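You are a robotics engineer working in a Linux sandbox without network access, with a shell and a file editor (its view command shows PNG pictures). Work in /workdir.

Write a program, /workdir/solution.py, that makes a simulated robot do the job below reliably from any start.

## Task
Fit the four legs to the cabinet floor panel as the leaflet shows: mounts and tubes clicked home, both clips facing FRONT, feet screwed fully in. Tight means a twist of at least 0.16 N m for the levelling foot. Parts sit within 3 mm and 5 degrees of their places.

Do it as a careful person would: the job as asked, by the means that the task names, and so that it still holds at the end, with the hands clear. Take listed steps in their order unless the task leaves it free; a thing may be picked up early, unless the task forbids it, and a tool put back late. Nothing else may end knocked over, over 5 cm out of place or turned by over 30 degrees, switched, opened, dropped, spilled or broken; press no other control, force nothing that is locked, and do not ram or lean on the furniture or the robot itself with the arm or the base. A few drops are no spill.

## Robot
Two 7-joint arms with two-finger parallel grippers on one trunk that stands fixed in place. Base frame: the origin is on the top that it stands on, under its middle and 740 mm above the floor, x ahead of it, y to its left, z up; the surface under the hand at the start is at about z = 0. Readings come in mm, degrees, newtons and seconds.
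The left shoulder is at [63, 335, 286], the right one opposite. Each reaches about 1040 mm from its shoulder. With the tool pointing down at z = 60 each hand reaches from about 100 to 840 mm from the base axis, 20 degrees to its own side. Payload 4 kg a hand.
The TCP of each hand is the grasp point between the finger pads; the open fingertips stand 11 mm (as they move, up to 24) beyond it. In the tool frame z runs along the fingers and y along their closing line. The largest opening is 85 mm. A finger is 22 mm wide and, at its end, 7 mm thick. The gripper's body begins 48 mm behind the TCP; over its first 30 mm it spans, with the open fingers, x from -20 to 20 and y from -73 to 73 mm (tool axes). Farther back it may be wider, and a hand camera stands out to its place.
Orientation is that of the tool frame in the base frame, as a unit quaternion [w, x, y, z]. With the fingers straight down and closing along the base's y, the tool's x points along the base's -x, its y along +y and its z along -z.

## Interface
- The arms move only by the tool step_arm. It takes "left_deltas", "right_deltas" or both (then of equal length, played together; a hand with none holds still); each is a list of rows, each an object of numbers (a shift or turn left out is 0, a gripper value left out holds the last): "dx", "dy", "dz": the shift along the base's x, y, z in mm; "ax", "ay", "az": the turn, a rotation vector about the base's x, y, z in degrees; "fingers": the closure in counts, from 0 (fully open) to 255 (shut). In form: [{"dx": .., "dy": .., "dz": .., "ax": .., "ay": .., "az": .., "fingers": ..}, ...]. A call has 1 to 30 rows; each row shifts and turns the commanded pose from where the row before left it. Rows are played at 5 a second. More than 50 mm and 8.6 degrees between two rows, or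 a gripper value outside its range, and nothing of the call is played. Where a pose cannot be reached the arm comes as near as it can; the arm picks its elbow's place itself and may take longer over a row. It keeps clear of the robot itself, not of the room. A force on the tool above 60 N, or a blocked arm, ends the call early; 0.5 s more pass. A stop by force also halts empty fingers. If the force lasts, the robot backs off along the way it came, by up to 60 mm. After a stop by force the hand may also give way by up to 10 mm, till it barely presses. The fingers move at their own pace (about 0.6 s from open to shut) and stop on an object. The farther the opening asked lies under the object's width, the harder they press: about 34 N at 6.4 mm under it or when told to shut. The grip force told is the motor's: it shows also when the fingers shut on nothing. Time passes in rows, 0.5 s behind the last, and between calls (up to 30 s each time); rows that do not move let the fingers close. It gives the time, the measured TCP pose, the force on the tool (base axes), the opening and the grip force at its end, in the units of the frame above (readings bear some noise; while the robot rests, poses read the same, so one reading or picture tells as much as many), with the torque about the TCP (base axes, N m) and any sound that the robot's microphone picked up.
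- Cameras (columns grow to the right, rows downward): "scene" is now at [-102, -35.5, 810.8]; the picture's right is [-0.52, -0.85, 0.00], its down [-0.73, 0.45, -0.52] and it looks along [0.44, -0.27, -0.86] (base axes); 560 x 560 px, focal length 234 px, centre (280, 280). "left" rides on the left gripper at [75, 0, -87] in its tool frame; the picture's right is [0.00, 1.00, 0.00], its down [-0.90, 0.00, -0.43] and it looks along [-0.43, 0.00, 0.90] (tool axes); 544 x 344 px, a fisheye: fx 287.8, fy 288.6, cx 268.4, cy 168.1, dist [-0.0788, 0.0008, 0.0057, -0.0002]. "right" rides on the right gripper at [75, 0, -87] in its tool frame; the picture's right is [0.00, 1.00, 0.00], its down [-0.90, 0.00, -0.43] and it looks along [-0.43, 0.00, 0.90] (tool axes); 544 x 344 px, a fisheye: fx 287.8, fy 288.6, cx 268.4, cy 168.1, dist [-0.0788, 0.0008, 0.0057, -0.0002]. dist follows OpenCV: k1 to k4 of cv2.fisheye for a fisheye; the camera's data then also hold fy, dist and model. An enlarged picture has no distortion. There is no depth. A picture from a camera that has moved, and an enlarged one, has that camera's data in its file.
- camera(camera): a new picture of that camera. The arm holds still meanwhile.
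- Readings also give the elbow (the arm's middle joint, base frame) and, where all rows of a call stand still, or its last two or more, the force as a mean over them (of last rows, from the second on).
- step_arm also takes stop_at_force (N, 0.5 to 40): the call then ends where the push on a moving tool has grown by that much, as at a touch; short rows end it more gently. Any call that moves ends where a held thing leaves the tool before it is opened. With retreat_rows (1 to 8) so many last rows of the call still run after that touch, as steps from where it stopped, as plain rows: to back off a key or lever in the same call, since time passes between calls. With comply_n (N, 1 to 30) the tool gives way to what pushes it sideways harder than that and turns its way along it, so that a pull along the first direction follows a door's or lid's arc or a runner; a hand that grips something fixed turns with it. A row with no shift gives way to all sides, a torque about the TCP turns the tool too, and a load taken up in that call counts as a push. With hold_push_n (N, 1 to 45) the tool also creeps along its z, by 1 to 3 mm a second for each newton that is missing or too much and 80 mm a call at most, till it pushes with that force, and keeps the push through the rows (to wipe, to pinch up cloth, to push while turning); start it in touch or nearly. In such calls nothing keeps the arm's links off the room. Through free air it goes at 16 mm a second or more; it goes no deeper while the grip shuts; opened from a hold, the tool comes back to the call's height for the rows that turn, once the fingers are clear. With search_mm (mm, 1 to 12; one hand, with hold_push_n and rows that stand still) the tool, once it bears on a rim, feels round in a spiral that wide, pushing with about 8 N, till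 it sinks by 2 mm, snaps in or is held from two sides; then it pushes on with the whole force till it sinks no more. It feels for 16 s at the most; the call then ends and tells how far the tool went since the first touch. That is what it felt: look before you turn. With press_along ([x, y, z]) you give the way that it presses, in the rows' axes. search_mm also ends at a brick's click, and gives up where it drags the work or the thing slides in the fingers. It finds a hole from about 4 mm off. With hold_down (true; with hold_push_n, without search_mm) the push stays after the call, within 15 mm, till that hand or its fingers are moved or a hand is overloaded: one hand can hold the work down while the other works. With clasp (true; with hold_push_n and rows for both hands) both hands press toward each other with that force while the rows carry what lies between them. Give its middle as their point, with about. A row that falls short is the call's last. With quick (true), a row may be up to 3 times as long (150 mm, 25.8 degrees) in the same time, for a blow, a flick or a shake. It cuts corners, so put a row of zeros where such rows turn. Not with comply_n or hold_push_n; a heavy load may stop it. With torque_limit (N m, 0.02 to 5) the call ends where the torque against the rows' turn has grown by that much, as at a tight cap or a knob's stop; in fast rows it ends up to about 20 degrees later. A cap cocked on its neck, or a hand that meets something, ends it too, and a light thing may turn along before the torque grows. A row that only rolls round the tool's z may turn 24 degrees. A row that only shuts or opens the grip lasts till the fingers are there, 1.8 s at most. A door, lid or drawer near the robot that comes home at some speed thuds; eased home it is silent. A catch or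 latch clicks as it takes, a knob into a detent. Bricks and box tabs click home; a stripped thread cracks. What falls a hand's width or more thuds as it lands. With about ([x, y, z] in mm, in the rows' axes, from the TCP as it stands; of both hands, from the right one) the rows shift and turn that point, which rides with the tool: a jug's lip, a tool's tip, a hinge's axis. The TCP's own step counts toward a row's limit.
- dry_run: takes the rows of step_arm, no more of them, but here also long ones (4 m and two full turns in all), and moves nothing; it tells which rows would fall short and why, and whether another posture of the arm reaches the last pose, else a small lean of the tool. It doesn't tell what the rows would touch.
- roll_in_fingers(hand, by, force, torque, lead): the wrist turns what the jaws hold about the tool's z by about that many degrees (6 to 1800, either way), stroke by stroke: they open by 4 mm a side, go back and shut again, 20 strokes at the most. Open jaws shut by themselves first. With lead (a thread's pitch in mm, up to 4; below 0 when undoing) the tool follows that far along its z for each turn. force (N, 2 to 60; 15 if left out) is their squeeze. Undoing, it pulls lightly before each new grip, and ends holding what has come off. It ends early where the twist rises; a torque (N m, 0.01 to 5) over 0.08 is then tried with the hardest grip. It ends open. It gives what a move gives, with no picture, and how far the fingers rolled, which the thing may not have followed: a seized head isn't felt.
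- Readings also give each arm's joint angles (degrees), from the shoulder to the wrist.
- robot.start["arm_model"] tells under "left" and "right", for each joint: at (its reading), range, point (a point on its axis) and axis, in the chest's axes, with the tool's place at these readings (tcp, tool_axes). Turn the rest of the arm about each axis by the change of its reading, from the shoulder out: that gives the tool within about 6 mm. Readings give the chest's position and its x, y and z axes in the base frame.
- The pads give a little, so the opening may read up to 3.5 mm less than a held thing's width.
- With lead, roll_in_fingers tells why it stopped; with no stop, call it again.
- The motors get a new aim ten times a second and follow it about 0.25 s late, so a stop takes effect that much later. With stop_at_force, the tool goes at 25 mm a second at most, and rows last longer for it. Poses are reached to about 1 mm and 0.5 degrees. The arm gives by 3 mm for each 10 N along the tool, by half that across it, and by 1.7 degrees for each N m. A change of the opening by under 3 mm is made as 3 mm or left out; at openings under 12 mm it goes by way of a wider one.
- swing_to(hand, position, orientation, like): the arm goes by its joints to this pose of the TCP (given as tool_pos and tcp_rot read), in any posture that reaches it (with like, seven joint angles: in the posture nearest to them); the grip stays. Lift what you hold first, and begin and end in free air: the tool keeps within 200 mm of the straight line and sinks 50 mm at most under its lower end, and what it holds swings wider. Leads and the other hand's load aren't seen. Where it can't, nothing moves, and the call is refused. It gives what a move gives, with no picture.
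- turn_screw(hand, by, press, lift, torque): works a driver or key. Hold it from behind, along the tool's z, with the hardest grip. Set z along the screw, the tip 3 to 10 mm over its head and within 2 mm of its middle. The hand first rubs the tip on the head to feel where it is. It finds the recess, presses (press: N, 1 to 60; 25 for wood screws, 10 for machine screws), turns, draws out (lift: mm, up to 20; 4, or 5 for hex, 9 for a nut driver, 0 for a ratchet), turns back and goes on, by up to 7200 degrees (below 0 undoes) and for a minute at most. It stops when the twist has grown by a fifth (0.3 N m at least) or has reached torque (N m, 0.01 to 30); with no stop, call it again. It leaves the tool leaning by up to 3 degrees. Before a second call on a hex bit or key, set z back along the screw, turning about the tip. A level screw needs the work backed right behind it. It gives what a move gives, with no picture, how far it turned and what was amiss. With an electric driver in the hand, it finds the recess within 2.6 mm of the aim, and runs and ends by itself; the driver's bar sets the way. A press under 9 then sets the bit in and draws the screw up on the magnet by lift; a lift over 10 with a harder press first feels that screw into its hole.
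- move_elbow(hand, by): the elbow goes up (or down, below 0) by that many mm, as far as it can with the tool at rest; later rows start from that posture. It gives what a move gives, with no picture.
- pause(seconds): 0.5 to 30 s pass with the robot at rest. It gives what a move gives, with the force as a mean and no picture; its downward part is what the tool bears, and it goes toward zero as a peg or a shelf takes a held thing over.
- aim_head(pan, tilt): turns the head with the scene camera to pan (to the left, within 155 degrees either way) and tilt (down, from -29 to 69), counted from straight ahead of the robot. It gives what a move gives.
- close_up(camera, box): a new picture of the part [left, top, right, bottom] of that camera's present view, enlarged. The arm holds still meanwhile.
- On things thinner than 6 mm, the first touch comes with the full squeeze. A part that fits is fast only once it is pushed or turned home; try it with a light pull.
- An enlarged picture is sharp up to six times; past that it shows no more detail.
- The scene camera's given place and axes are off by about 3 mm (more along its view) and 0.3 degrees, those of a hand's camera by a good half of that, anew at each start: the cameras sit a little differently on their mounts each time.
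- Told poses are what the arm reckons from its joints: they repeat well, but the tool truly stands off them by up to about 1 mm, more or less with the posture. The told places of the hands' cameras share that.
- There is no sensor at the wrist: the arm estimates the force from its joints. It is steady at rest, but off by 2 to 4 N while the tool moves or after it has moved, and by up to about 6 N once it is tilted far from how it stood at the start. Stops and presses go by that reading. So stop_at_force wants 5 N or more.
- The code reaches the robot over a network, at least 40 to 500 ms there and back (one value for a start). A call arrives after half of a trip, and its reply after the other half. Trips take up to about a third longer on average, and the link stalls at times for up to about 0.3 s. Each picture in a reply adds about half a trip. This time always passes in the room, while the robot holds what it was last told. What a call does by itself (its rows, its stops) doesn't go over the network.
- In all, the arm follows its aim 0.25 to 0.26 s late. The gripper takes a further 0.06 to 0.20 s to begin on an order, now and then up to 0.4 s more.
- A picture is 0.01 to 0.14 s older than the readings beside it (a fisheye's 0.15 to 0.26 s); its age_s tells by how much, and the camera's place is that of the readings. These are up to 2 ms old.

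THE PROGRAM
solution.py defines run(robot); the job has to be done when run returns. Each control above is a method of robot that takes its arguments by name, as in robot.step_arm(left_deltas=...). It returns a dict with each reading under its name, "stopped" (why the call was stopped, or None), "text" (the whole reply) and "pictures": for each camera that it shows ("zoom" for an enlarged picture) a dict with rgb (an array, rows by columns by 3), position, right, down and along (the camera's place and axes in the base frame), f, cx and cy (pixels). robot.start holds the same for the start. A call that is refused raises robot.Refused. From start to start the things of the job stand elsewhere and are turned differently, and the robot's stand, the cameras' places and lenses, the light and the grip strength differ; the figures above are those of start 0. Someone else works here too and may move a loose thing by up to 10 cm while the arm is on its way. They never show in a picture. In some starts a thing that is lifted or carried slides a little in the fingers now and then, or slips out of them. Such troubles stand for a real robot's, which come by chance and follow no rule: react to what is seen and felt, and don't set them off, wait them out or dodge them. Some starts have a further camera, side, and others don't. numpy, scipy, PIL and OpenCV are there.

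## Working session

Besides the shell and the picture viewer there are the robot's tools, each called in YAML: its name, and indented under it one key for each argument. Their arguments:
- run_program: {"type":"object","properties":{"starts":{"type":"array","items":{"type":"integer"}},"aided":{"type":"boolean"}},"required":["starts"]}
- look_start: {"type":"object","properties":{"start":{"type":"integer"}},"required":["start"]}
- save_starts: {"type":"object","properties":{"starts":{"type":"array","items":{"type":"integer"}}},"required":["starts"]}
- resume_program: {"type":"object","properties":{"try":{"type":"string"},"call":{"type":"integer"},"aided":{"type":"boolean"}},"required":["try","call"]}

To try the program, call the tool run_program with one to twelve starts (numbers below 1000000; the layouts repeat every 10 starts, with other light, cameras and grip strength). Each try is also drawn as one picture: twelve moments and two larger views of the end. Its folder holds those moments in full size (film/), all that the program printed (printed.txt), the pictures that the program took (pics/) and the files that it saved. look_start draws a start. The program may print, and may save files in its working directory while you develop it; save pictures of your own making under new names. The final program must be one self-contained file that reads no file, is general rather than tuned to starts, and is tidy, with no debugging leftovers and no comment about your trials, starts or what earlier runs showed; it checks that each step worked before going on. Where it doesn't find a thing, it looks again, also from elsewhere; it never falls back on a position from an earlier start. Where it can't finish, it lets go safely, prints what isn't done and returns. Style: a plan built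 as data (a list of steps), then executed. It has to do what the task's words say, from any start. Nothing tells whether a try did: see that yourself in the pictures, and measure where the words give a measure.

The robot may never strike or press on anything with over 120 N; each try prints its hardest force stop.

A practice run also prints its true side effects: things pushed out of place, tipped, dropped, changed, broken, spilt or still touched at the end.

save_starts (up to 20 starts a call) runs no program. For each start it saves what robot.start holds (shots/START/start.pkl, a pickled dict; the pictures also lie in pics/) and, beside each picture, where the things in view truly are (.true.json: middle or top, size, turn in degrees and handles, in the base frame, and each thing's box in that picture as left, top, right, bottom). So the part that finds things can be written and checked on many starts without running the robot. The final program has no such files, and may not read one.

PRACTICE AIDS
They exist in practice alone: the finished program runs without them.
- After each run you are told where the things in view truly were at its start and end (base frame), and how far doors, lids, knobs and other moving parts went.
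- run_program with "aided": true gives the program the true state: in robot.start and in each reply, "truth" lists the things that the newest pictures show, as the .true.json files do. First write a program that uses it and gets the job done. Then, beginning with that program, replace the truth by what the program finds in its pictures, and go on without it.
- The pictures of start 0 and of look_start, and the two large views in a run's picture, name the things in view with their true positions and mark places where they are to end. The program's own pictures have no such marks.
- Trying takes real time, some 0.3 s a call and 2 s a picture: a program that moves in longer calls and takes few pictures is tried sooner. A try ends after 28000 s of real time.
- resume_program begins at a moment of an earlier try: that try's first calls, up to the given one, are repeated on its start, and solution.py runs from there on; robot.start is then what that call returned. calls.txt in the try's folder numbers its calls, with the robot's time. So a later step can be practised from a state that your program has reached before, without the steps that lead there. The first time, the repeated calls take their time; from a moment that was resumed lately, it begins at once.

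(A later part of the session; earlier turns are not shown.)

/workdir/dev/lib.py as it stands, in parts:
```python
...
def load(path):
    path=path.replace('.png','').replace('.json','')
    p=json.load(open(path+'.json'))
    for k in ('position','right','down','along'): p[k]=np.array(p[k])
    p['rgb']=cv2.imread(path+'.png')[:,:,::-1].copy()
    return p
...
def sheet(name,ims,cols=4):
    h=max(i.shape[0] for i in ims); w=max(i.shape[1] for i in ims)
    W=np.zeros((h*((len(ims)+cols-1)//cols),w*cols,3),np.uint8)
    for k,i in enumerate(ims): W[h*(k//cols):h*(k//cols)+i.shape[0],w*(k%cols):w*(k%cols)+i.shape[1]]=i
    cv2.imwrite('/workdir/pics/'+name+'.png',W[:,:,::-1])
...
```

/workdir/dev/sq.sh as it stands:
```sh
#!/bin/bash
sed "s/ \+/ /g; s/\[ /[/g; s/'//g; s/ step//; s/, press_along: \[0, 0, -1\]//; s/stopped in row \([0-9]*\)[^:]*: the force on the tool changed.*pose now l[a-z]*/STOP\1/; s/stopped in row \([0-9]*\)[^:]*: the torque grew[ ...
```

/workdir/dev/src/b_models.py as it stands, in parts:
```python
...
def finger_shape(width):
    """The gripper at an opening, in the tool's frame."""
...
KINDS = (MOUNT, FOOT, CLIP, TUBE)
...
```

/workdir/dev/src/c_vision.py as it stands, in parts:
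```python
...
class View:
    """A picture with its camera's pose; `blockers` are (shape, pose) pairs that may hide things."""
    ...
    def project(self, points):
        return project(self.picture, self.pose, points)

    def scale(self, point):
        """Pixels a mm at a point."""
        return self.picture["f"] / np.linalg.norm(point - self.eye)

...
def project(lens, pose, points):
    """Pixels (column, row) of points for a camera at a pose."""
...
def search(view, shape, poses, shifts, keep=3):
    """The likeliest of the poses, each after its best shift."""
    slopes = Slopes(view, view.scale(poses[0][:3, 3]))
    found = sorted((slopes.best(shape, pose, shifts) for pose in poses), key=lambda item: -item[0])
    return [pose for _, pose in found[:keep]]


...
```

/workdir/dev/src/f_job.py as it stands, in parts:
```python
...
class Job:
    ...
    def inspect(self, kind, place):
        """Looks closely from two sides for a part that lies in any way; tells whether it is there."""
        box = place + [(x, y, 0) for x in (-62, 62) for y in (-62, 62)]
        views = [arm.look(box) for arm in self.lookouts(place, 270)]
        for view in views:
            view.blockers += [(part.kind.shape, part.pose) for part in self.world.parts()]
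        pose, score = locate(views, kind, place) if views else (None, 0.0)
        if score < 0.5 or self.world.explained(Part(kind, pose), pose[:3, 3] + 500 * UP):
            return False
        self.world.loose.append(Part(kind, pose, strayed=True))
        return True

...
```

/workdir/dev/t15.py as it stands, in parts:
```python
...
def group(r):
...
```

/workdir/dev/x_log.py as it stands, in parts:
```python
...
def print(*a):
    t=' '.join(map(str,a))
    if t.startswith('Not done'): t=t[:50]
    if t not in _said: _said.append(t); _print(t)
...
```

```bash
cd /workdir/dev; cat >> lib.py <<'P'
def loadf(f):
    d=pickle.load(open(f,'rb')); vs=[]
    for v in d['views']:
        p=dict(v['picture']); p['rgb']=cv2.imdecode(v['jpg'],1)
        bl=[({k.name:k.shape for k in KINDS}.get(n) or finger_shape(85),q) for n,q in v['blockers']]
        vs.append(View(p,v['pose'],bl))
    return vs,d
def near(view,p,half=70,size=260,text=''):
    im=(255*(view.picture['rgb']/255.)**0.7).astype(np.uint8); p=np.array(p,float)
    c=view.project(p); h=half*view.scale(p); k=size/(2*h)
    out=cv2.warpAffine(im,np.array([[k,0,size/2-k*c[0]],[0,k,size/2-k*c[1]]]),(size,size),flags=cv2.INTER_CUBIC)
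    cv2.putText(out,text,(3,14),0,0.45,(255,255,0),1,cv2.LINE_AA); return out
P
cat > t30.py <<'P'
from lib import *
ims=[]
for f,p in (('10/f246',(440,37,23)),('10/f249',(440,37,23)),('10/f253',(440,37,23)),('14/f189',(284,-446,36)),('14/l193',(284,-446,36))):
    vs,d=loadf('/workdir/runs/041_start'+f+'.pkl')
    for v in vs: ims.append(near(v,p,text=f))
sheet('m1',ims,6)
P
python3 t30.py; cd ../runs; for s in 10 11 13 14 15 17 19; do echo "== $s"; grep -E "INJECT|finds|locate|TROUBLE|OOR|thud|TURN_OVER|SET_AS" 041_start$s/log.txt | ../dev/sq.sh 150 | awk 'NR<=200' | grep -v "finds [a-z]* [0-9]*s$" | uniq -f1 | head -32; done
```

```text
== 10
 214.5 INJECT mount way [198.4 -107.2 116.4]
 222.3 finds mount 7s [180. -66. 17.]/180 [180. -64. 17.]/180 [182. -66. 17.]/180 [192. -58. 27.]/131 [182. -64. 17.]/180
 233.8 locate mount [180. -66. 16.5] -> [178.6 -65.9 43.3] lean 0 s 0.87 13s ount(179,-66,39)32/0
 375.3 #182 r 8 [250.9 -501.4 202.4 -107. 22. 0.3] F [1. 0.3 0.9] T [-0.23, -0.01, 0.34] w 42.2 0 J -48 11 15 120 -19 66 -32 heard: thud 
 375.3 INJECT tube way [250.9 -501.4 202.4]
 385.8 finds tube 9s [210. -552. 60.]/0 [206. -554. 29.]/180
 395.3 locate tube [210. -552. 59.5] -> [220.3 -545.9 91.1] lean 0 s 0.62 13s tube(221,-546,75)-81/0
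 492.6 INJECT clip way [393.7 -82.1 109.8]
 521.3 finds clip 16s [-8. -14. 21.]/90
 535.7 look_round TROUBLE no free way for the right hand 
 579.2 finds clip 18s [-8. -14. 21.]/90
 579.2 look_round TROUBLE no free way for the right hand 
 579.2 finds clip 11s [-8. -14. 21.]/90
 607.4 look_round TROUBLE no free way for the left hand 
 608.7 finds clip 23s [-8. -14. 21.]/90
 608.7 look_round TROUBLE no free way for the right hand 
 608.7 finds clip 18s [-8. -14. 21.]/90
 608.7 look_round TROUBLE no free way for the left hand 
 608.7 finds clip 20s [-8. -14. 21.]/90
 608.7 look_round TROUBLE no free way for the right hand 
 608.7 finds clip 15s [-8. -14. 21.]/90
 608.7 look_round TROUBLE no free way for the left hand 
 608.7 finds clip 17s [-8. -14. 21.]/90
 608.7 look_round TROUBLE no free way for the right hand 
 608.7 finds clip 10s [-8. -14. 21.]/90
 608.7 look_round TROUBLE no free way for the left hand 
 608.7 finds clip 6s [-8. -14. 21.]/90
 608.7 look_round TROUBLE no free way for the right hand 
 608.7 finds clip 6s [-8. -14. 21.]/90
 608.7 look_round TROUBLE no free way for the left hand 
== 11
 158.3 #71 r 8 [277.2 53.6 159.1 99.4 0. -0.2] F [0.9 0.1 0.2] T [0.13, -0.01, 0.13] w 49.1 0 J 49 28 -16 100 9 52 30 heard: thud 
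 158.3 INJECT mount way [277.2 53.6 159.1]
 166.5 finds mount 7s [246. 86. 27.]/131 [230. 80. 27.]/131 [230. 80. 27.]/131 [238. 82. 17.]/180 [230. 80. 27.]/131
 177.9 locate mount [246. 86. 26.6] -> [239.3 82. 22.8] lean 178 s 0.91 12s ount(239,82,39)22/0
 177.9 TURN_OVER 
 235.9 locate mount [375.1 -180.9 45.6] -> [388. -178.3 41.9] lean 0 s 0.78 13s ount(389,-179,39)5/0
 412.7 INJECT tube lift [398.7 -396. 119.4]
 415.4 L TROUBLE the tube in the fingers could not be made out s 0.33 n 135
 447.7 L TROUBLE the tube in the fingers could not be made out s 0.09 n 183
 450.4 L TROUBLE the tube in the fingers could not be made out s 0.09 n 176
 453.3 L TROUBLE the tube in the fingers could not be made out s 0.09 n 150
 453.3 SET_ASIDE 
 475.2 locate tube [375.1 -180.9 78.5] -> [385.1 -204.5 92.1] lean 179 s 0.28 5s tube(353,-205,36)102/90
 480.6 finds tube 6s [372. -206. 17.]/90 [360. -208. 17.]/90 [374. -206. 17.]/90
 490.2 locate tube [372. -206. 16.9] -> [386.2 -199.1 -8.5] lean 179 s 0.43 8s tube(353,-205,36)102/90
 496.2 finds tube 4s [360. -210. 17.]/90 [372. -208. 17.]/90 [374. -208. 17.]/90
 507.3 finds tube 8s [378. -208. 17.]/90 [378. -208. 17.]/90 [362. -212. 17.]/90 [374. -208. 17.]/90
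 507.3 finds tube 11s [378. -208. 17.]/90 [378. -208. 17.]/90 [360. -212. 17.]/90 [374. -208. 17.]/90
 507.3 finds tube 4s [-90. -708. 17.]/90 [-90. -634. 17.]/90 [346. -214. 17.]/90
 527.6 locate tube [-90. -708. 16.9] -> [-94.4 -695.9 -10.7] lean 79 s 0.13 8s 
 542.3 locate tube [-90. -634. 16.9] -> [-114.5 -621.9 39.8] lean 103 s 0.24 10s 
 556.7 locate tube [346. -214. 16.9] -> [365. -205.2 17.3] lean 90 s 0.47 12s tube(353,-205,36)102/90
 565.3 finds tube 5s [-154. -408. 17.]/90
 578.1 locate tube [-154. -408. 16.9] -> [-136.9 -374.8 47.7] lean 100 s 0.16 13s 
 598.9 finds tube 9s [358. -212. 17.]/90 [374. -208. 17.]/90 [564. -832. 17.]/90 [566. -832. 17.]/90 [374. -208. 17.]/90
 613.7 locate tube [564. -832. 16.9] -> [557.2 -852. 25.9] lean 89 s 0.22 6s 
 625.5 finds tube 12s [364. -214. 17.]/90 [374. -212. 17.]/90 [374. -208. 17.]/90
 641.6 finds tube 8s [578. 710. 29.]/180 [586. 738. 17.]/90 [578. 704. 29.]/180
 653.2 locate tube [578. 710. 28.8] -> [591.4 730.4 25.4] lean 175 s 0.31 15s 
 670.0 locate tube [586. 738. 16.9] -> [582.8 740.3 18.2] lean 82 s 0.32 11s 
 679.1 finds tube 9s [794. 376. 17.]/90 [794. 364. 17.]/90 [794. 416. 17.]/90 [578. 568. 29.]/180 [578. 560. 29.]/180
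 691.9 locate tube [794. 376. 16.9] -> [777.1 383.6 10.8] lean 165 s 0.21 14s 
== 13
 230.2 #105 r 18 [406.7 -234.6 164.9 25.3 0.2 0.1] F [0.9 0. 0.5] T [-0.06, 0.13, -0.01] w 49.0 0 J 6 18 -10 114 4 48 5 heard: thud 
 230.2 INJECT mount way [406.7 -234.6 164.9]
 239.6 finds mount 10s [352. -238. 23.]/97
 255.2 locate mount [352. -238. 22.8] -> [361.9 -246.1 11.4] lean 101 s 0.35 10s ount(357,-237,42)-2/98
 266.4 finds mount 10s [356. -250. 23.]/97
 280.1 finds mount 17s [368. -246. 23.]/97
 280.1 finds mount 24s [368. -246. 23.]/97
 348.8 finds mount 25s [348. -234. 23.]/97 [542. -828. 17.]/180 [374. -252. 27.]/131 [374. -250. 27.]/131
 369.1 locate mount [542. -828. 16.5] -> [536.7 -805.6 -22.7] lean 175 s 0.10 7s 
 384.8 locate mount [374. -252. 26.6] -> [356.2 -241.3 41.9] lean 97 s 0.83 12s ount(357,-237,42)-2/98
 384.8 TURN_OVER 
 413.0 locate mount [356.6 -240.5 41.9] -> [356.1 -240.8 41.5] lean 98 s 0.85 15s ount(357,-237,42)-3/98
 413.0 turn_over TROUBLE the fingers missed the mount 
 465.3 TURN_OVER 
 488.0 locate mount [356.1 -240.7 41.8] -> [356.7 -241.4 41.9] lean 98 s 0.86 21s ount(358,-238,42)-3/98
 488.0 turn_over TROUBLE the fingers missed the mount 
 488.0 TURN_OVER 
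 522.1 locate mount [357. -240.9 41.6] -> [356.6 -240.7 41. ] lean 98 s 0.84 18s ount(358,-237,42)-3/98
 522.1 turn_over TROUBLE the fingers missed the mount 
 565.9 TURN_OVER 
 610.0 locate mount [324.9 -134.8 41.3] -> [325.5 -135.5 41.1] lean 28 s 0.93 21s ount(327,-136,38)-120/28
 698.7 INJECT tube lift [438.3 -441.9 113. ]
 740.2 L TROUBLE the tube in the fingers could not be made out s 0.28 n 212
 743.6 L TROUBLE the tube in the fingers could not be made out s 0.26 n 212
 747.0 L TROUBLE the tube in the fingers could not be made out s 0.27 n 210
 747.0 SET_ASIDE 
 771.1 locate tube [324.9 -134.8 78.5] -> [318.5 -136.1 109.2] lean 174 s 0.33 10s tube(304,-169,36)-30/90
 777.9 finds tube 5s [304. -164. 17.]/90 [310. -154. 17.]/90
 790.0 locate tube [304. -164. 16.9] -> [302.5 -186. 22. ] lean 91 s 0.40 12s tube(304,-169,36)-30/90 ount(246,-135,28)-90/0
 796.4 finds tube 5s [314. -172. 17.]/90 [318. -160. 17.]/90
 806.7 finds tube 9s [320. -158. 17.]/90 [314. -170. 17.]/90
 806.7 finds tube 10s [320. -158. 17.]/90 [314. -170. 17.]/90 [-120. -96. 29.]/180
== 14
 140.2 INJECT mount way [361.4 -153.8 163.7]
 150.2 finds mount 6s [346. -94. 17.]/180 [350. -100. 27.]/131
 164.0 locate mount [346. -94. 16.5] -> [348.5 -92.1 32.2] lean 20 s 0.71 17s ount(287,-129,28)4/0 ount(347,-93,30)1/20
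 421.0 #183 r 23 [231.2 -310.7 159.2 46.2 37.9 0.1] F [-0.2 1.5 0.4] T [-0.08, -0.1, 0.21] w 42.3 0 J 2 28 -33 122 21 73 -4 heard: thud ount(196,-285,
 421.0 INJECT tube way [231.2 -310.7 159.2]
 429.4 finds tube 5s [266. -462. 17.]/90
 440.0 locate tube [266. -462. 16.9] -> [266.9 -443.9 -8.6] lean 174 s 0.35 8s tube(284,-446,36)92/90
 454.5 finds tube 8s [288. -452. 17.]/90 [274. -452. 17.]/90 [274. -448. 17.]/90 [288. -448. 17.]/90
 469.3 locate tube [288. -448. 16.9] -> [295.6 -446.9 24.3] lean 103 s 0.48 6s tube(284,-446,36)92/90
 479.9 finds tube 6s [274. -450. 17.]/90 [518. 384. 17.]/90
 495.4 locate tube [518. 384. 16.9] -> [539.3 349.6 -10.6] lean 171 s 0.40 6s 
 503.1 finds tube 6s [288. -452. 17.]/90 [274. -452. 17.]/90 [-150. -834. 17.]/90 [-148. -782. 17.]/90 [-148. -812. 17.]/90
 516.9 locate tube [-150. -834. 16.9] -> [-161.1 -850.2 5.1] lean 83 s 0.11 10s 
 531.8 locate tube [-148. -782. 16.9] -> [-165.4 -766.2 -6.5] lean 90 s 0.19 12s 
 560.6 finds tube 14s [292. -450. 17.]/90 [294. -448. 17.]/90 [278. -450. 17.]/90 [278. -448. 17.]/90
 567.1 finds tube 1s [432. 110. 17.]/90
 580.5 locate tube [432. 110. 16.9] -> [429.6 88.5 8.5] lean 90 s 0.33 12s 
 588.5 finds tube 12s [-110. 14. 60.]/0 [262. -350. 60.]/0
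 595.5 #243 r 15 [-97.7 71.7 222.3 114.5 0.1 0.1] F [0.3 0.4 0.2] T [-0.17, 0.09, -0.01] w 85.1 0 J 101 22 -13 96 5 62 -1 OOR 
 595.5 look_round TROUBLE the right arm was stopped on its way: out of reach 
 648.6 finds tube 4s [288. -452. 17.]/90 [274. -452. 17.]/90 [274. -448. 17.]/90 [288. -448. 17.]/90
 664.5 locate tube [288. -452. 16.9] -> [293.4 -448.6 18.1] lean 89 s 0.37 12s tube(284,-446,36)92/90
 673.0 finds tube 14s [274. -450. 17.]/90
 673.0 finds tube 10s [288. -452. 17.]/90 [274. -452. 17.]/90 [-150. -832. 17.]/90 [-148. -780. 17.]/90 [-148. -812. 17.]/90
 689.6 locate tube [-150. -832. 16.9] -> [-159.8 -851.2 -3.1] lean 83 s 0.11 12s 
 704.3 locate tube [-148. -780. 16.9] -> [-166.6 -766.5 -5.8] lean 90 s 0.19 13s 
 732.7 finds tube 13s [294. -450. 17.]/90 [294. -448. 17.]/90 [278. -450. 17.]/90 [182. -164. 60.]/0
 747.7 locate tube [182. -164. 59.5] -> [218.2 -155.4 82.4] lean 80 s 0.35 15s 
 758.6 finds tube 1s [432. 110. 17.]/90
 769.2 locate tube [432. 110. 16.9] -> [429.5 89.1 9. ] lean 90 s 0.33 8s 
 776.1 finds tube 11s [-110. 16. 60.]/0
 783.1 #308 r 15 [-101.6 70.3 221.6 115.2 0.2 0.1] F [0. 0.4 0.7] T [-0.13, -0.03, -0.09] w 85.1 0 J 94 23 -25 95 11 63 -7 OOR 
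== 15
 144.6 INJECT mount way [367.1 -223. 84.3]
 152.8 finds mount 11s [366. -230. 17.]/180 [370. -216. 27.]/131
 168.4 locate mount [366. -230. 16.5] -> [367.9 -230.1 -0.7] lean 179 s 0.53 13s ount(366,-230,39)-92/0
 168.4 TURN_OVER 
 168.4 turn_over TROUBLE the mount cannot be reached 
 168.4 TURN_OVER 
 168.4 turn_over TROUBLE the mount cannot be reached 
 168.4 TURN_OVER 
 168.4 turn_over TROUBLE the mount cannot be reached 
 249.4 finds mount 8s [112. 168. 17.]/180 [114. 166. 23.]/0 [122. 168. 27.]/131 [-10. -16. 23.]/97
 262.2 locate mount [112. 168. 16.5] -> [113. 166.9 31.3] lean 0 s 0.95 9s ount(113,167,28)2/0
 301.9 TURN_OVER 
 301.9 turn_over TROUBLE the mount cannot be reached 
 301.9 TURN_OVER 
 301.9 turn_over TROUBLE the mount cannot be reached 
 301.9 TURN_OVER 
 301.9 turn_over TROUBLE the mount cannot be reached 
 301.9 TURN_OVER 
 301.9 turn_over TROUBLE the mount cannot be reached 
 301.9 TURN_OVER 
 301.9 turn_over TROUBLE the mount cannot be reached 
 301.9 TURN_OVER 
 301.9 turn_over TROUBLE the mount cannot be reached 
 301.9 TURN_OVER 
 301.9 turn_over TROUBLE the mount cannot be reached 
 301.9 TURN_OVER 
 301.9 turn_over TROUBLE the mount cannot be reached 
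 301.9 TURN_OVER 
 301.9 turn_over TROUBLE the mount cannot be reached 
 301.9 TURN_OVER 
 301.9 turn_over TROUBLE the mount cannot be reached 
== 17
 170.0 INJECT mount way [212.6 -220.5 115. ]
 177.4 finds mount 4s [234. -176. 27.]/131
 193.3 locate mount [234. -176. 26.6] -> [227.8 -174.5 32.4] lean 22 s 0.86 12s ount(228,-176,29)60/23
 292.1 INJECT tube way [401.5 -364.4 199.8]
 306.5 finds tube 5s [410. -334. 29.]/180 [412. -320. 17.]/90
 320.8 locate tube [410. -334. 28.8] -> [407.7 -323.9 -7.8] lean 148 s 0.38 8s tube(410,-317,38)-11/87
 331.2 finds tube 4s [418. -336. 17.]/90 [422. -326. 17.]/90 [-122. -480. 17.]/90
 344.1 locate tube [-122. -480. 16.9] -> [-135.4 -488.3 6.2] lean 92 s 0.21 5s 
 349.3 finds tube 5s [418. -336. 17.]/90 [422. -326. 17.]/90
 349.3 finds tube 4s [-118. -798. 17.]/90 [-118. -740. 29.]/180 [-118. -762. 17.]/90
 363.1 locate tube [-118. -798. 16.9] -> [-101.6 -783. 14.6] lean 82 s 0.20 8s 
 373.7 locate tube [-118. -740. 28.8] -> [-132.9 -733.9 -14.7] lean 84 s 0.10 9s 
 387.3 locate tube [-118. -762. 16.9] -> [-108.6 -745.7 18.9] lean 82 s 0.13 13s 
 401.7 finds tube 8s [414. -314. 17.]/90 [410. -326. 29.]/180 [422. -278. 17.]/90
 417.0 locate tube [422. -278. 16.9] -> [411.8 -256.9 16.3] lean 177 s 0.34 12s ount(405,-236,28)-90/0 tube(410,-317,38)-11/87
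 441.3 finds tube 5s [418. -322. 17.]/90 [418. -294. 17.]/90 [422. -322. 17.]/90 [-106. 14. 29.]/180
 447.5 #205 r 15 [-96.2 70.3 193.7 114.7 0.1 -0.1] F [1.7 0.8 -0.2] T [-0.09, 0.36, -0.08] w 85.2 0 J 77 32 -51 98 28 63 -23 OOR 
 447.5 look_round TROUBLE the right arm was stopped on its way: out of reach 
 556.7 finds tube 10s [418. -338. 17.]/90 [422. -326. 17.]/90 [-122. -488. 17.]/90
 572.4 locate tube [418. -338. 16.9] -> [419.3 -314.9 29.6] lean 101 s 0.40 14s tube(410,-317,38)-11/87
 595.1 locate tube [-122. -488. 16.9] -> [-135.7 -471.5 12.8] lean 171 s 0.15 11s 
 601.5 finds tube 16s [420. -326. 17.]/90 [422. -326. 17.]/90
 601.5 finds tube 5s [-118. -800. 17.]/90 [-118. -740. 29.]/180 [-118. -762. 17.]/90
 616.5 locate tube [-118. -800. 16.9] -> [-101.5 -784.2 11.2] lean 81 s 0.19 7s 
 626.6 locate tube [-118. -740. 28.8] -> [-133.4 -735. -0.6] lean 77 s 0.10 8s 
 640.1 locate tube [-118. -762. 16.9] -> [-137.3 -740.7 -15. ] lean 81 s 0.14 10s 
 654.4 finds tube 14s [422. -276. 17.]/90 [408. -320. 29.]/180
 669.5 locate tube [422. -276. 16.9] -> [412.1 -246.1 12.7] lean 173 s 0.61 14s tube(406,-236,73)-90/0 ount(406,-236,28)-90/0 tube(410,-317,38)-11/87
 684.7 finds tube 14s [482. 166. 29.]/180
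 700.0 locate tube [482. 166. 28.8] -> [488.3 192.9 27.9] lean 5 s 0.24 11s 
 713.0 finds tube 13s [-106. 14. 29.]/180
 719.9 #317 r 15 [-98.5 68.5 192.6 115.4 0.2 0.3] F [1. -0.1 -1.1] T [0.1, 0.19, -0.13] w 85.2 0 J 89 26 -30 98 15 58 -10 OOR 
== 19
 244.8 #103 r 26 [245.1 -528.5 162. 9. 22. 0.5] F [-1.3 0.7 -1.1] T [0.0, -0.01, 0.19] w 49.3 0 J -24 19 9 118 12 59 34 heard: thud ount(261,-499,39)-
 244.8 INJECT mount way [245.1 -528.5 162. ]
 256.4 finds mount 10s [262. -496. 17.]/180 [262. -496. 17.]/180 [264. -494. 23.]/0 [264. -496. 23.]/0 [260. -500. 27.]/131
 273.9 locate mount [262. -496. 16.5] -> [261.2 -498.7 43. ] lean 1 s 0.90 15s ount(261,-499,39)-74/0
 331.8 INJECT tube lift [229.8 -702.5 118.5]
 334.4 L TROUBLE the tube in the fingers could not be made out s 0.28 n 143
 341.1 L TROUBLE the tube in the fingers could not be made out s 0.28 n 138
 344.7 L TROUBLE the tube in the fingers could not be made out s 0.27 n 145
 348.2 L TROUBLE the tube in the fingers could not be made out s 0.34 n 200
 351.6 L TROUBLE the tube in the fingers could not be made out s 0.34 n 203
 351.6 SET_ASIDE 
 376.1 locate tube [273.8 -575.1 78.5] -> [273.2 -575.8 79.7] lean 0 s 0.72 16s tube(274,-576,64)-31/0
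 579.6 #246 r 8 [453.3 -218. 190.9 11. 21.9 -0.1] F [-0.4 -0.2 -0.7] T [-0.02, 0.13, 0.12] w 50.0 0 J 3 37 -19 81 8 84 -12 heard: thud clip(457,-190,2
 579.6 INJECT clip way [453.3 -218. 190.9]
 640.5 finds clip 11s [158. -280. 18.]/90
 655.5 locate clip [158. -280. 18.2] -> [157.3 -307.1 -2.2] lean 165 s 0.34 17s 
 761.6 TURN_OVER 
 824.8 locate clip [274.2 -480.1 34.8] -> [274.7 -480.3 34.2] lean 1 s 0.84 7s clip(275,-476,33)-180/0
 919.2 finds clip 10s [86. -406. 6.]/166 [82. -406. 18.]/90
 936.8 locate clip [86. -406. 5.8] -> [99.5 -440.7 17.9] lean 90 s 0.25 6s foot(71,-468,22)-124/0
1154.7 finds clip 6s [158. -280. 18.]/90
1170.3 locate clip [158. -280. 18.2] -> [197.2 -286.4 47.6] lean 169 s 0.29 7s 
1406.2 finds clip 6s [156. -280. 16.]/0
1422.1 locate clip [156. -280. 15.8] -> [156.3 -308.4 -3.3] lean 165 s 0.33 5s 
1541.4 finds clip 6s [158. -278. 18.]/90
1556.7 locate clip [158. -278. 18.2] -> [197.8 -281.3 44.1] lean 158 s 0.30 6s 
1675.4 finds clip 6s [158. -280. 18.]/90
1690.9 locate clip [158. -280. 18.2] -> [157.4 -307.4 -2.1] lean 165 s 0.34 7s 
1811.9 finds clip 7s [158. -280. 18.]/90 [158. -280. 16.]/0
1827.8 locate clip [158. -280. 18.2] -> [158.8 -306.1 -1.1] lean 170 s 0.32 6s 
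1949.6 finds clip 6s [158. -280. 16.]/0 [158. -280. 18.]/90
1965.0 locate clip [158. -280. 15.8] -> [189.1 -289. 41.5] lean 83 s 0.26 6s 
```

View /workdir/pics/m1.png

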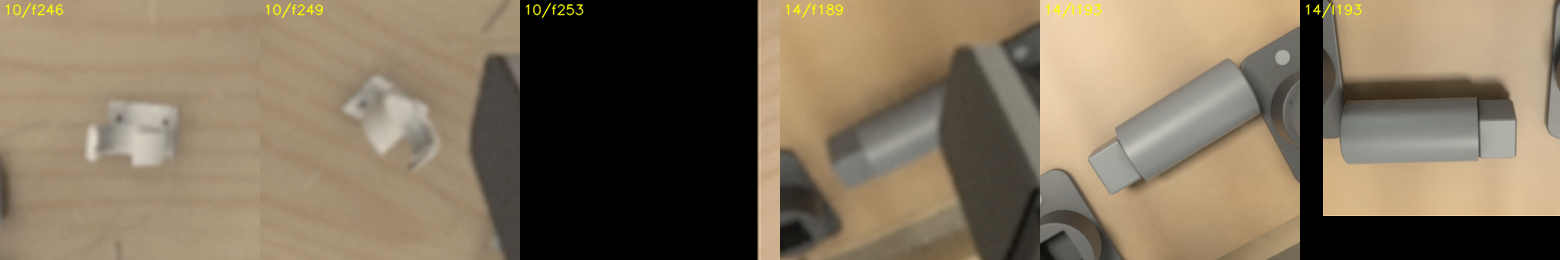

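```bash
cd /workdir/runs; grep -B7 -m1 "no free way" 041_start10/log.txt | ../dev/sq.sh 190; echo; grep -B3 -m2 "no free way" 041_start10/log.txt | tail -4| ../dev/sq.sh 190; echo;  grep -B4 -m1 "no free way" 041_start16/log.txt | ../dev/sq.sh 190; echo; grep -m1 -B16 "fingers missed" 041_start13/log.txt | ../dev/sq.sh 200; echo; grep -m1 -B12 "clip did not\|INJECT foot" 041_start12/log.txt | head -0; grep -m1 -B10 "fell short" 041_start11/log.txt | head -0
```

```text
 508.8 #248 move l 0 {hand: left, by: 16.09} [322.2 -127.2 248. -150.1 -0.1 0.3] F [0.9 -0.4 -1.9] T [-0.01, 0.08, 0.11] w 85.1 0 J 51 33 -15 73 8 74 83 
 508.8 finds clip 8s
 518.5 #250 l 27 [271.7 542. 330.6 45. 0.1 -0.3] F [1.1 -1.7 -1.3] T [0.16, 0.18, 0.05] w 85.1 0 J -6 -2 37 104 1 77 0 
 521.3 #251 swin l 0 {hand: left} [272.1 541.9 330.6 44.9 0.2 -0.3] F [0.6 -1.3 -1. ] T [0.13, 0.17, 0.14] w 85.1 0 J -38 -1 6 103 0 77 0 
 521.3 finds clip 12s
 521.3 finds clip 16s [-8. -14. 21.]/90
 535.7 #255 r 1 [60.1 -629.8 330.1 -89.7 0.2 0. ] F [0.3 -0.8 -1.4] T [0.09, -0.15, 0.1] w 85.1 0 J -65 -1 24 103 0 77 0 
 535.7 look_round TROUBLE no free way for the right hand 

 579.2 #273 l 27 [272.2 541.6 330.3 45.2 0.1 -0.2] F [0.7 -0.6 -1.2] T [0.17, 0.1, 0.05] w 54.1 0 J -30 -1 14 103 0 77 0 
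 579.2 finds clip 20s
 579.2 finds clip 18s [-8. -14. 21.]/90
 579.2 look_round TROUBLE no free way for the right hand 


 384.8 locate mount [374. -252. 26.6] -> [356.2 -241.3 41.9] lean 97 s 0.83 12s ount(357,-237,42)-2/98
 384.8 ===== click the back right mount home call 141
 384.8 choose right [356.7 -229.5 43.5 -2.1 0.1 97.4] grasp [90. 14. 0.] cost 121.5 
 384.8 TURN_OVER 
 393.4 #142 r 1 [363.5 -211.7 182.6 105.1 0.1 0.5] F [-0.7 1. -0.5] T [-0.33, 0.1, 0.21] w 62.7 0 J -9 16 -37 117 12 51 70 ount(357,-237,42)-2/98
 395.3 #143 r 6 [355.7 -255. 115.8 87.9 -22.5 -0.2] F [0.3 0.3 -1.7] T [-0.12, 0.1, -0.04] w 62.7 0 J -41 27 -43 130 -8 28 97 ount(357,-237,42)-2/98
 397.1 #144 move r 0 {hand: right, by: 17.98} [355.8 -254.6 116. 88. -22.5 -0.3] F [0.8 0.6 -0.9] T [-0.1, 0.25, 0.01] w 62.7 0 J -28 22 -25 131 -25 31 114 ount(357,-237,42)-2/98
 397.1 sight [357. -228.6 43.4 -2.1 0.1 97.4] d [0.4 0.8 -0. 0. -0. -0.1] s 0.86 n 144
 398.9 #146 r 2 [355.9 -253.6 105.5 88. -22.5 -0.3] F [-0.5 0. 0.5] T [-0.13, 0.03, 0.06] w 62.7 0 J -28 24 -25 131 -25 29 115 ount(357,-237,42)-2/98
 401.4 #147 r 11 {stop_at_f: 12} [358.9 -255.1 77.2 88. -22.4 -0.3] F [1.1 -0.3 -0.6] T [-0.1, 0.15, 0.2] w 62.7 0 J -28 30 -26 132 -25 22 117 stopped in row 8 (right hand): the force on the tool chan
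 402.4 #148 r 1 [359.2 -255.2 77.6 87.9 -22.3 -0.3] F [1. -0.3 -0.6] T [-0.09, 0.16, 0.21] w 62.7 0 J -28 30 -26 132 -25 22 116 ount(357,-237,42)-3/98
 404.4 #149 r 6 [358.5 -255.2 137.8 87.9 -22.3 -0.3] F [0.9 0.6 -1.8] T [-0.16, 0.19, -0.04] w 62.7 0 J -29 19 -25 129 -23 36 112 ount(357,-237,42)-3/98
 405.6 #150 r 1 [358.5 -255.1 137.7 87.9 -22.3 -0.3] F [0.9 0.6 -1.8] T [-0.14, 0.19, -0.03] w 84.7 0 J -29 19 -25 129 -23 36 112 ount(357,-237,42)-3/98
 407.2 #151 r 4 [357.2 -240.9 203.8 90. -15. -0.2] F [0.9 -1.3 -0.5] T [-0.04, 0.13, 0.07] w 84.7 0 J -20 8 -24 121 -14 50 95 ount(357,-237,42)-3/98
 413.0 #153 r 23 [367.1 -280.2 197.7 -75. 0.1 0.3] F [1.8 -0.8 -1.2] T [0.1, 0.24, 0.03] w 84.7 0 J 8 8 0 119 0 51 -83 ount(357,-237,42)-3/98
 413.0 locate mount [356.6 -240.5 41.9] -> [356.1 -240.8 41.5] lean 98 s 0.85 15s ount(357,-237,42)-3/98
 413.0 turn_over TROUBLE the fingers missed the mount 
```

```bash
cd /workdir/dev; cat > t31.py <<'P'
from lib import *
rows=[]
for f in sorted(glob.glob('/workdir/runs/0[2-4]*/l[0-9]*.pkl')):
    d=pickle.load(open(f,'rb'))
    if 'blockers' not in d['views'][0] or not d.get('truth'): continue
    T=[t for t in d['truth'] if t['name'].endswith(d['kind']) and np.hypot(*(np.array(t['centre'][:2])-d['place'][:2]))<60]
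    rows.append((f,d['kind'],len(T)))
import collections
print(collections.Counter((k,n>0) for f,k,n in rows))
d=pickle.load(open('/workdir/runs/041_start14/l193.pkl','rb')); print([t for t in d['truth'] if 'tube' in t['name']][:1]); print({k:(v if k!='x' else 0) for k,v in d['views'][0]['picture'].items()})
P
python3 t31.py
```

```text
Counter({('tube', False): 30, ('tube', True): 26, ('mount', True): 20, ('clip', False): 15, ('clip', True): 13, ('foot', True): 11, ('foot', False): 1, ('mount', False): 1})
[{'name': 'leg tube', 'centre': [356.0, -475.0, 73.0], 'size': [34.0, 34.0, 90.0], 'yaw': -89.0, 'tilt': 0, 'foot_top_z': [28.0, 118.0]}]
{'position': array([ 288.7, -418.1,  281.4]), 'right': array([ 0.87, -0.5 , -0.  ]), 'down': array([-0.49, -0.85,  0.18]), 'along': array([-0.09, -0.16, -0.98]), 'f': 742.1, 'cx': 279.4, 'cy': 291.0, 'age_s': 0.195}
```

```bash
cd /workdir/dev; cat > t32.py <<'P'
from lib import *
def foreign(view):
    red,green,blue=cv2.split(cv2.GaussianBlur(view.picture["rgb"].astype(np.float32),(0,0),1.0)+2)
    warmth=np.log(red/blue)
    wood=np.percentile(warmth,70)
    return np.clip((wood-0.3-warmth)/0.1,-1,1),wood,warmth
rows=[]
for f in sorted(glob.glob('/workdir/runs/0[2-4]*/l[0-9]*.pkl')):
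    d=pickle.load(open(f,'rb'))
    if 'blockers' not in d['views'][0] or not d.get('truth'): continue
    T=[t for t in d['truth'] if t['name'].endswith(d['kind']) and np.hypot(*(np.array(t['centre'][:2])-d['place'][:2]))<60]
    if T: rows.append((f,d['kind'],T[0]))
ims=[]; seen=set()
for f,k,t in rows:
    key=(f.split('/')[-2],k)
    if key in seen or (k in('mount','tube') and sum(x[1]==k for x in seen)>=3) or sum(x[1]==k for x in seen)>=5: continue
    seen.add(key); vs,d=loadf(f); v=vs[0]; m,w,wm=foreign(v)
    ims.append(near(v,t['centre'],size=190,text='%s %.2f'%(key[0][-2:],w)))
    v.picture=dict(v.picture,rgb=cv2.applyColorMap((np.clip((w-wm)/0.8+0.125,0,1)*255).astype(np.uint8),cv2.COLORMAP_JET)[:,:,::-1]); ims.append(near(v,t['centre'],size=190))
sheet('m1',ims,8)
P
python3 t32.py
```

```text
(no output)
```

View /workdir/pics/m1.png

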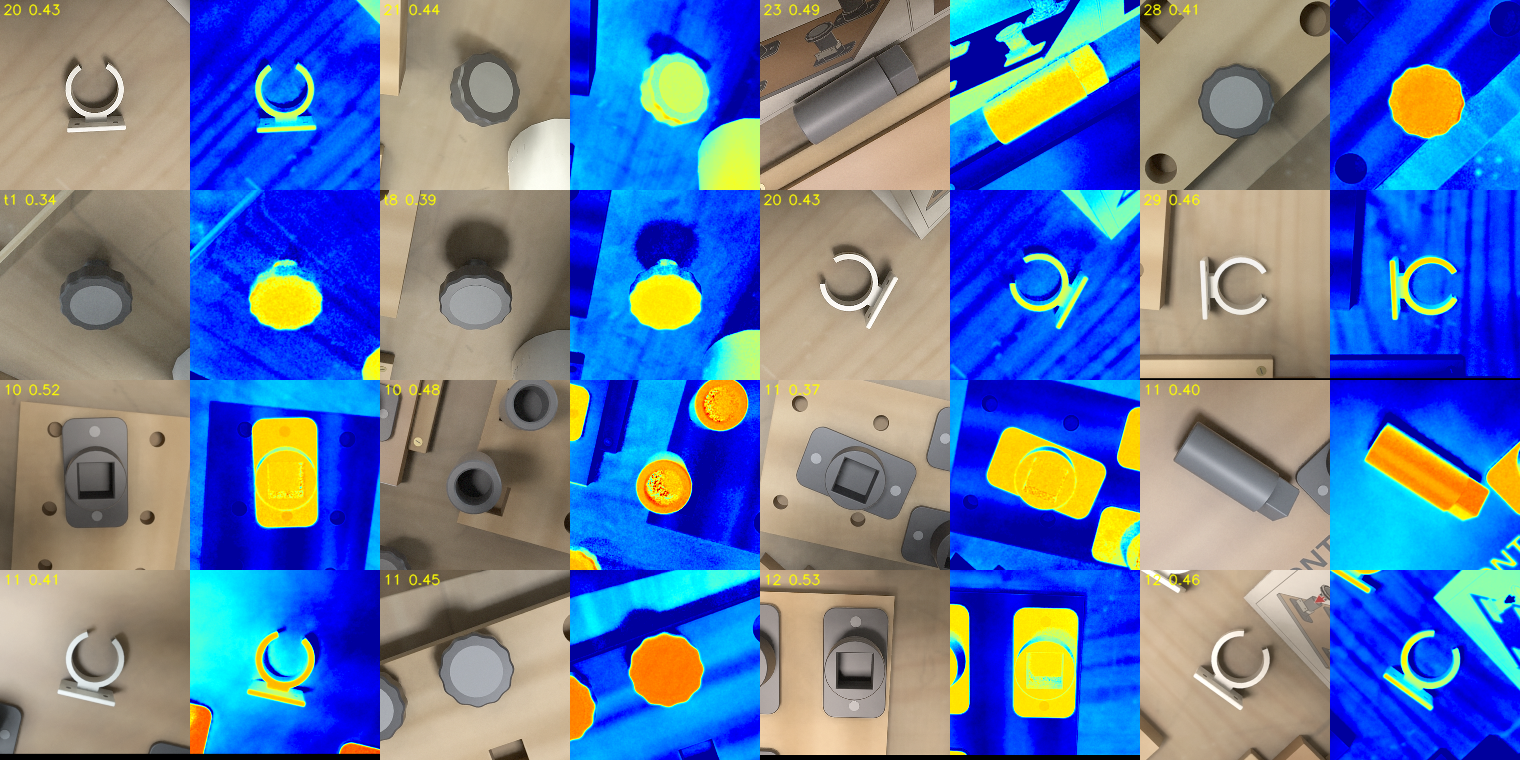

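```bash
cd /workdir/runs; python3 - <<'P'
import glob,re,numpy as np
np.set_printoptions(suppress=True,precision=1,linewidth=200)
n=0
for f in sorted(glob.glob('0[23]*/log.txt')):
    prev=None
    for l in open(f):
        if ' choose ' in l: prev=None
        m=re.search(r'sight_load (\w+) contact \[(.*?)\] score (\S+)',l)
        if m:
            v=np.array(m.group(2).split(),float)
            if prev is not None:
                d=v-prev[0]; d[3:]=(d[3:]+180)%360-180; n+=1
                if abs(d[:3]).max()>2 or abs(d[3:]).max()>4: print(f[:12],m.group(1),d,prev[1],m.group(3))
            prev=v,m.group(3)
        if 'sight_load TROUBLE' in l: print(f[:12],l.strip()[:120])
print(n)
P
grep -h "slipped\|left the" 0[23]*/log.txt | grep "#" | ../dev/sq.sh 100 | head -20
```

```text
031_start20/ tube [ 0.   0.  -0.2 -4.4  0.1  0. ] 0.79 0.95
031_start20/ foot [ 0.1 -0.1 -3.5  0.   0.1 -1. ] 0.93 0.93
031_start21/ tube [ 0.3  0.  -0.4  8.9  0.9  0. ] 0.70 0.79
031_start23/ mount [0.  0.1 0.5 5.5 0.  0.1] 0.98 0.92
031_start25/ tube [-3.  -0.1 -0.3 -0.4 -5.4 -0.1] 0.75 0.85
031_start25/ foot [-0.9 -0.6 -1.5  0.  -0.3 -4.2] 0.93 0.91
031_start26/ mount [-0.2  0.  -2.7  0.   0.6 -0.1] 0.96 0.88
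031_start28/ mount [ 1.6 -0.1 -5.7  0.6 -0.2 -0.3] 0.96 0.92
031_start28/ tube [-3.2  0.4 -2.1 -0.3 -3.3 -1. ] 0.81 0.89
037_start0/l mount [ 1.9 -0.1 -5.2  0.2 -0.1 -0.2] 0.97 0.92
037_start3/l 172.1 sight_load TROUBLE the foot in the fingers could not be made out score 0.39 n 147
039_start21/ tube [ 0.1  0.  -0.1 -5.4  0.4  0. ] 0.66 0.96
039_start21/ tube [ 0.1 -0.1 -0.4  9.6  0.7  0.1] 0.67 0.90
039_start24/ tube [-3.9  0.  -1.5 -1.3 -5.1 -0.2] 0.73 0.71
039_start24/ tube [-3.9  0.  -1.5  0.3 -5.  -0.5] 0.75 0.88
039_start24/ foot [ 2.3 -0.1  2.9  0.   0.2 -0.1] 0.77 0.76
261
 558.8 #290 r 7 [323.3 -433.6 89. -89.8 22.3 1. ] F [0.3 0.7 0.9] T [-0.32, 0.29, -0.13] w 0.0 J -54
 244.0 #126 r 22 [390.4 -195.9 199.7 45.2 -0.1 -0. ] F [2.5 -2.5 1.3] T [0.45, 0.42, 0.02] w 0.0 J 4
 353.8 #200 r 8 {hold_push: 8} [294. -275.8 156.9 26.8 0.5 -0.1] F [0.5 -0.6 -0.2] T [0.25, 0.21, -0
 666.1 #391 r 8 {hold_push: 14} [294. -276.4 153.4 -25.2 0.4 -0.2] F [0.4 0.4 -5.6] T [0.02, 0.2, 0.
 730.8 #436 r 1 [295.5 -275.9 159.8 30.1 0.2 0.3] F [0.3 0.5 -0.5] T [0.05, 0.23, 0.0] w 51.1 J 7 5 
 732.4 #437 r 8 {hold_push: 8} [295.1 -275.8 156. -0.5 0.6 0.1] F [0.9 -0.3 1.3] T [0.02, 0.23, -0.1
 763.3 #456 r 8 {hold_push: 8} [295.1 -276.5 156.7 -22.5 0.1 0.1] F [2.3 -0.7 0.8] T [0.07, 0.15, -0
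 906.0 #536 r 8 {hold_push: 8} [294.7 -275.1 157.4 24.2 0. 0.4] F [1. -1.6 -3.1] T [0.12, 0.19, -0.0
1016.6 #602 r 1 [295. -275.5 159.9 -19.8 -0.3 0.2] F [-1.1 -1.2 0.3] T [-0.11, -0.14, 0.05] w 51.1 J
1036.1 #617 r 6 {hold_push: 8} [295.1 -275.4 158. -17.1 0.1 0.6] F [1. 0.2 0.3] T [0.01, 0.17, -0.02
1066.7 #636 r 1 [294.7 -275.6 160. -30. -0.1 0.6] F [0.8 0.1 -0.5] T [-0.06, 0.19, -0.09] w 51.1 J 1
1286.3 #752 r 6 {hold_push: 8} [293.9 -275.7 157.2 15.3 -0.3 -0.4] F [1.6 -0.2 0. ] T [0.02, 0.16, -
1311.9 #770 r 6 {hold_push: 8} [293.9 -275.3 156.5 16.7 0.1 -0.1] F [1.5 0.8 -0.4] T [-0.05, -0.04, 
1318.8 #776 r 6 {hold_push: 8} [293.6 -275.4 156.4 -11. -0.5 0. ] F [0. -1.4 0.4] T [0.08, 0.06, -0.
1616.3 #946 r 8 {hold_push: 14} [293.8 -275.3 155.9 -29.5 -0.6 0. ] F [0.7 -0.9 0. ] T [0.09, 0.1, -
1620.4 #949 r 1 [293.7 -275.2 159.1 -29.5 -0.6 0. ] F [-0.7 -0.5 -1.7] T [-0.08, -0.01, 0.02] w 51.1
2058.1 #1026 r 1 [295.4 -274.6 159. 29.9 -0.5 -0. ] F [-0.1 2.8 -0.1] T [-0.2, 0.24, 0.09] w 51.1 J 
 418.3 #192 r 8 {hold_push: 14} [404.3 -425.9 149.3 24. 0.2 0.3] F [0. 0.8 -2. ] T [-0.12, -0.09, -0
1360.9 #670 r 8 {hold_push: 14} [404.3 -424.6 149.7 30.4 -0.5 0.2] F [-0.8 0.6 3. ] T [-0.05, -0.27,
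1444.6 #706 r 8 {hold_push: 14} [405.6 -425.6 149.8 -29.9 -0.2 -0.3] F [-1.1 1.2 2.1] T [0.02, 0.11,
```

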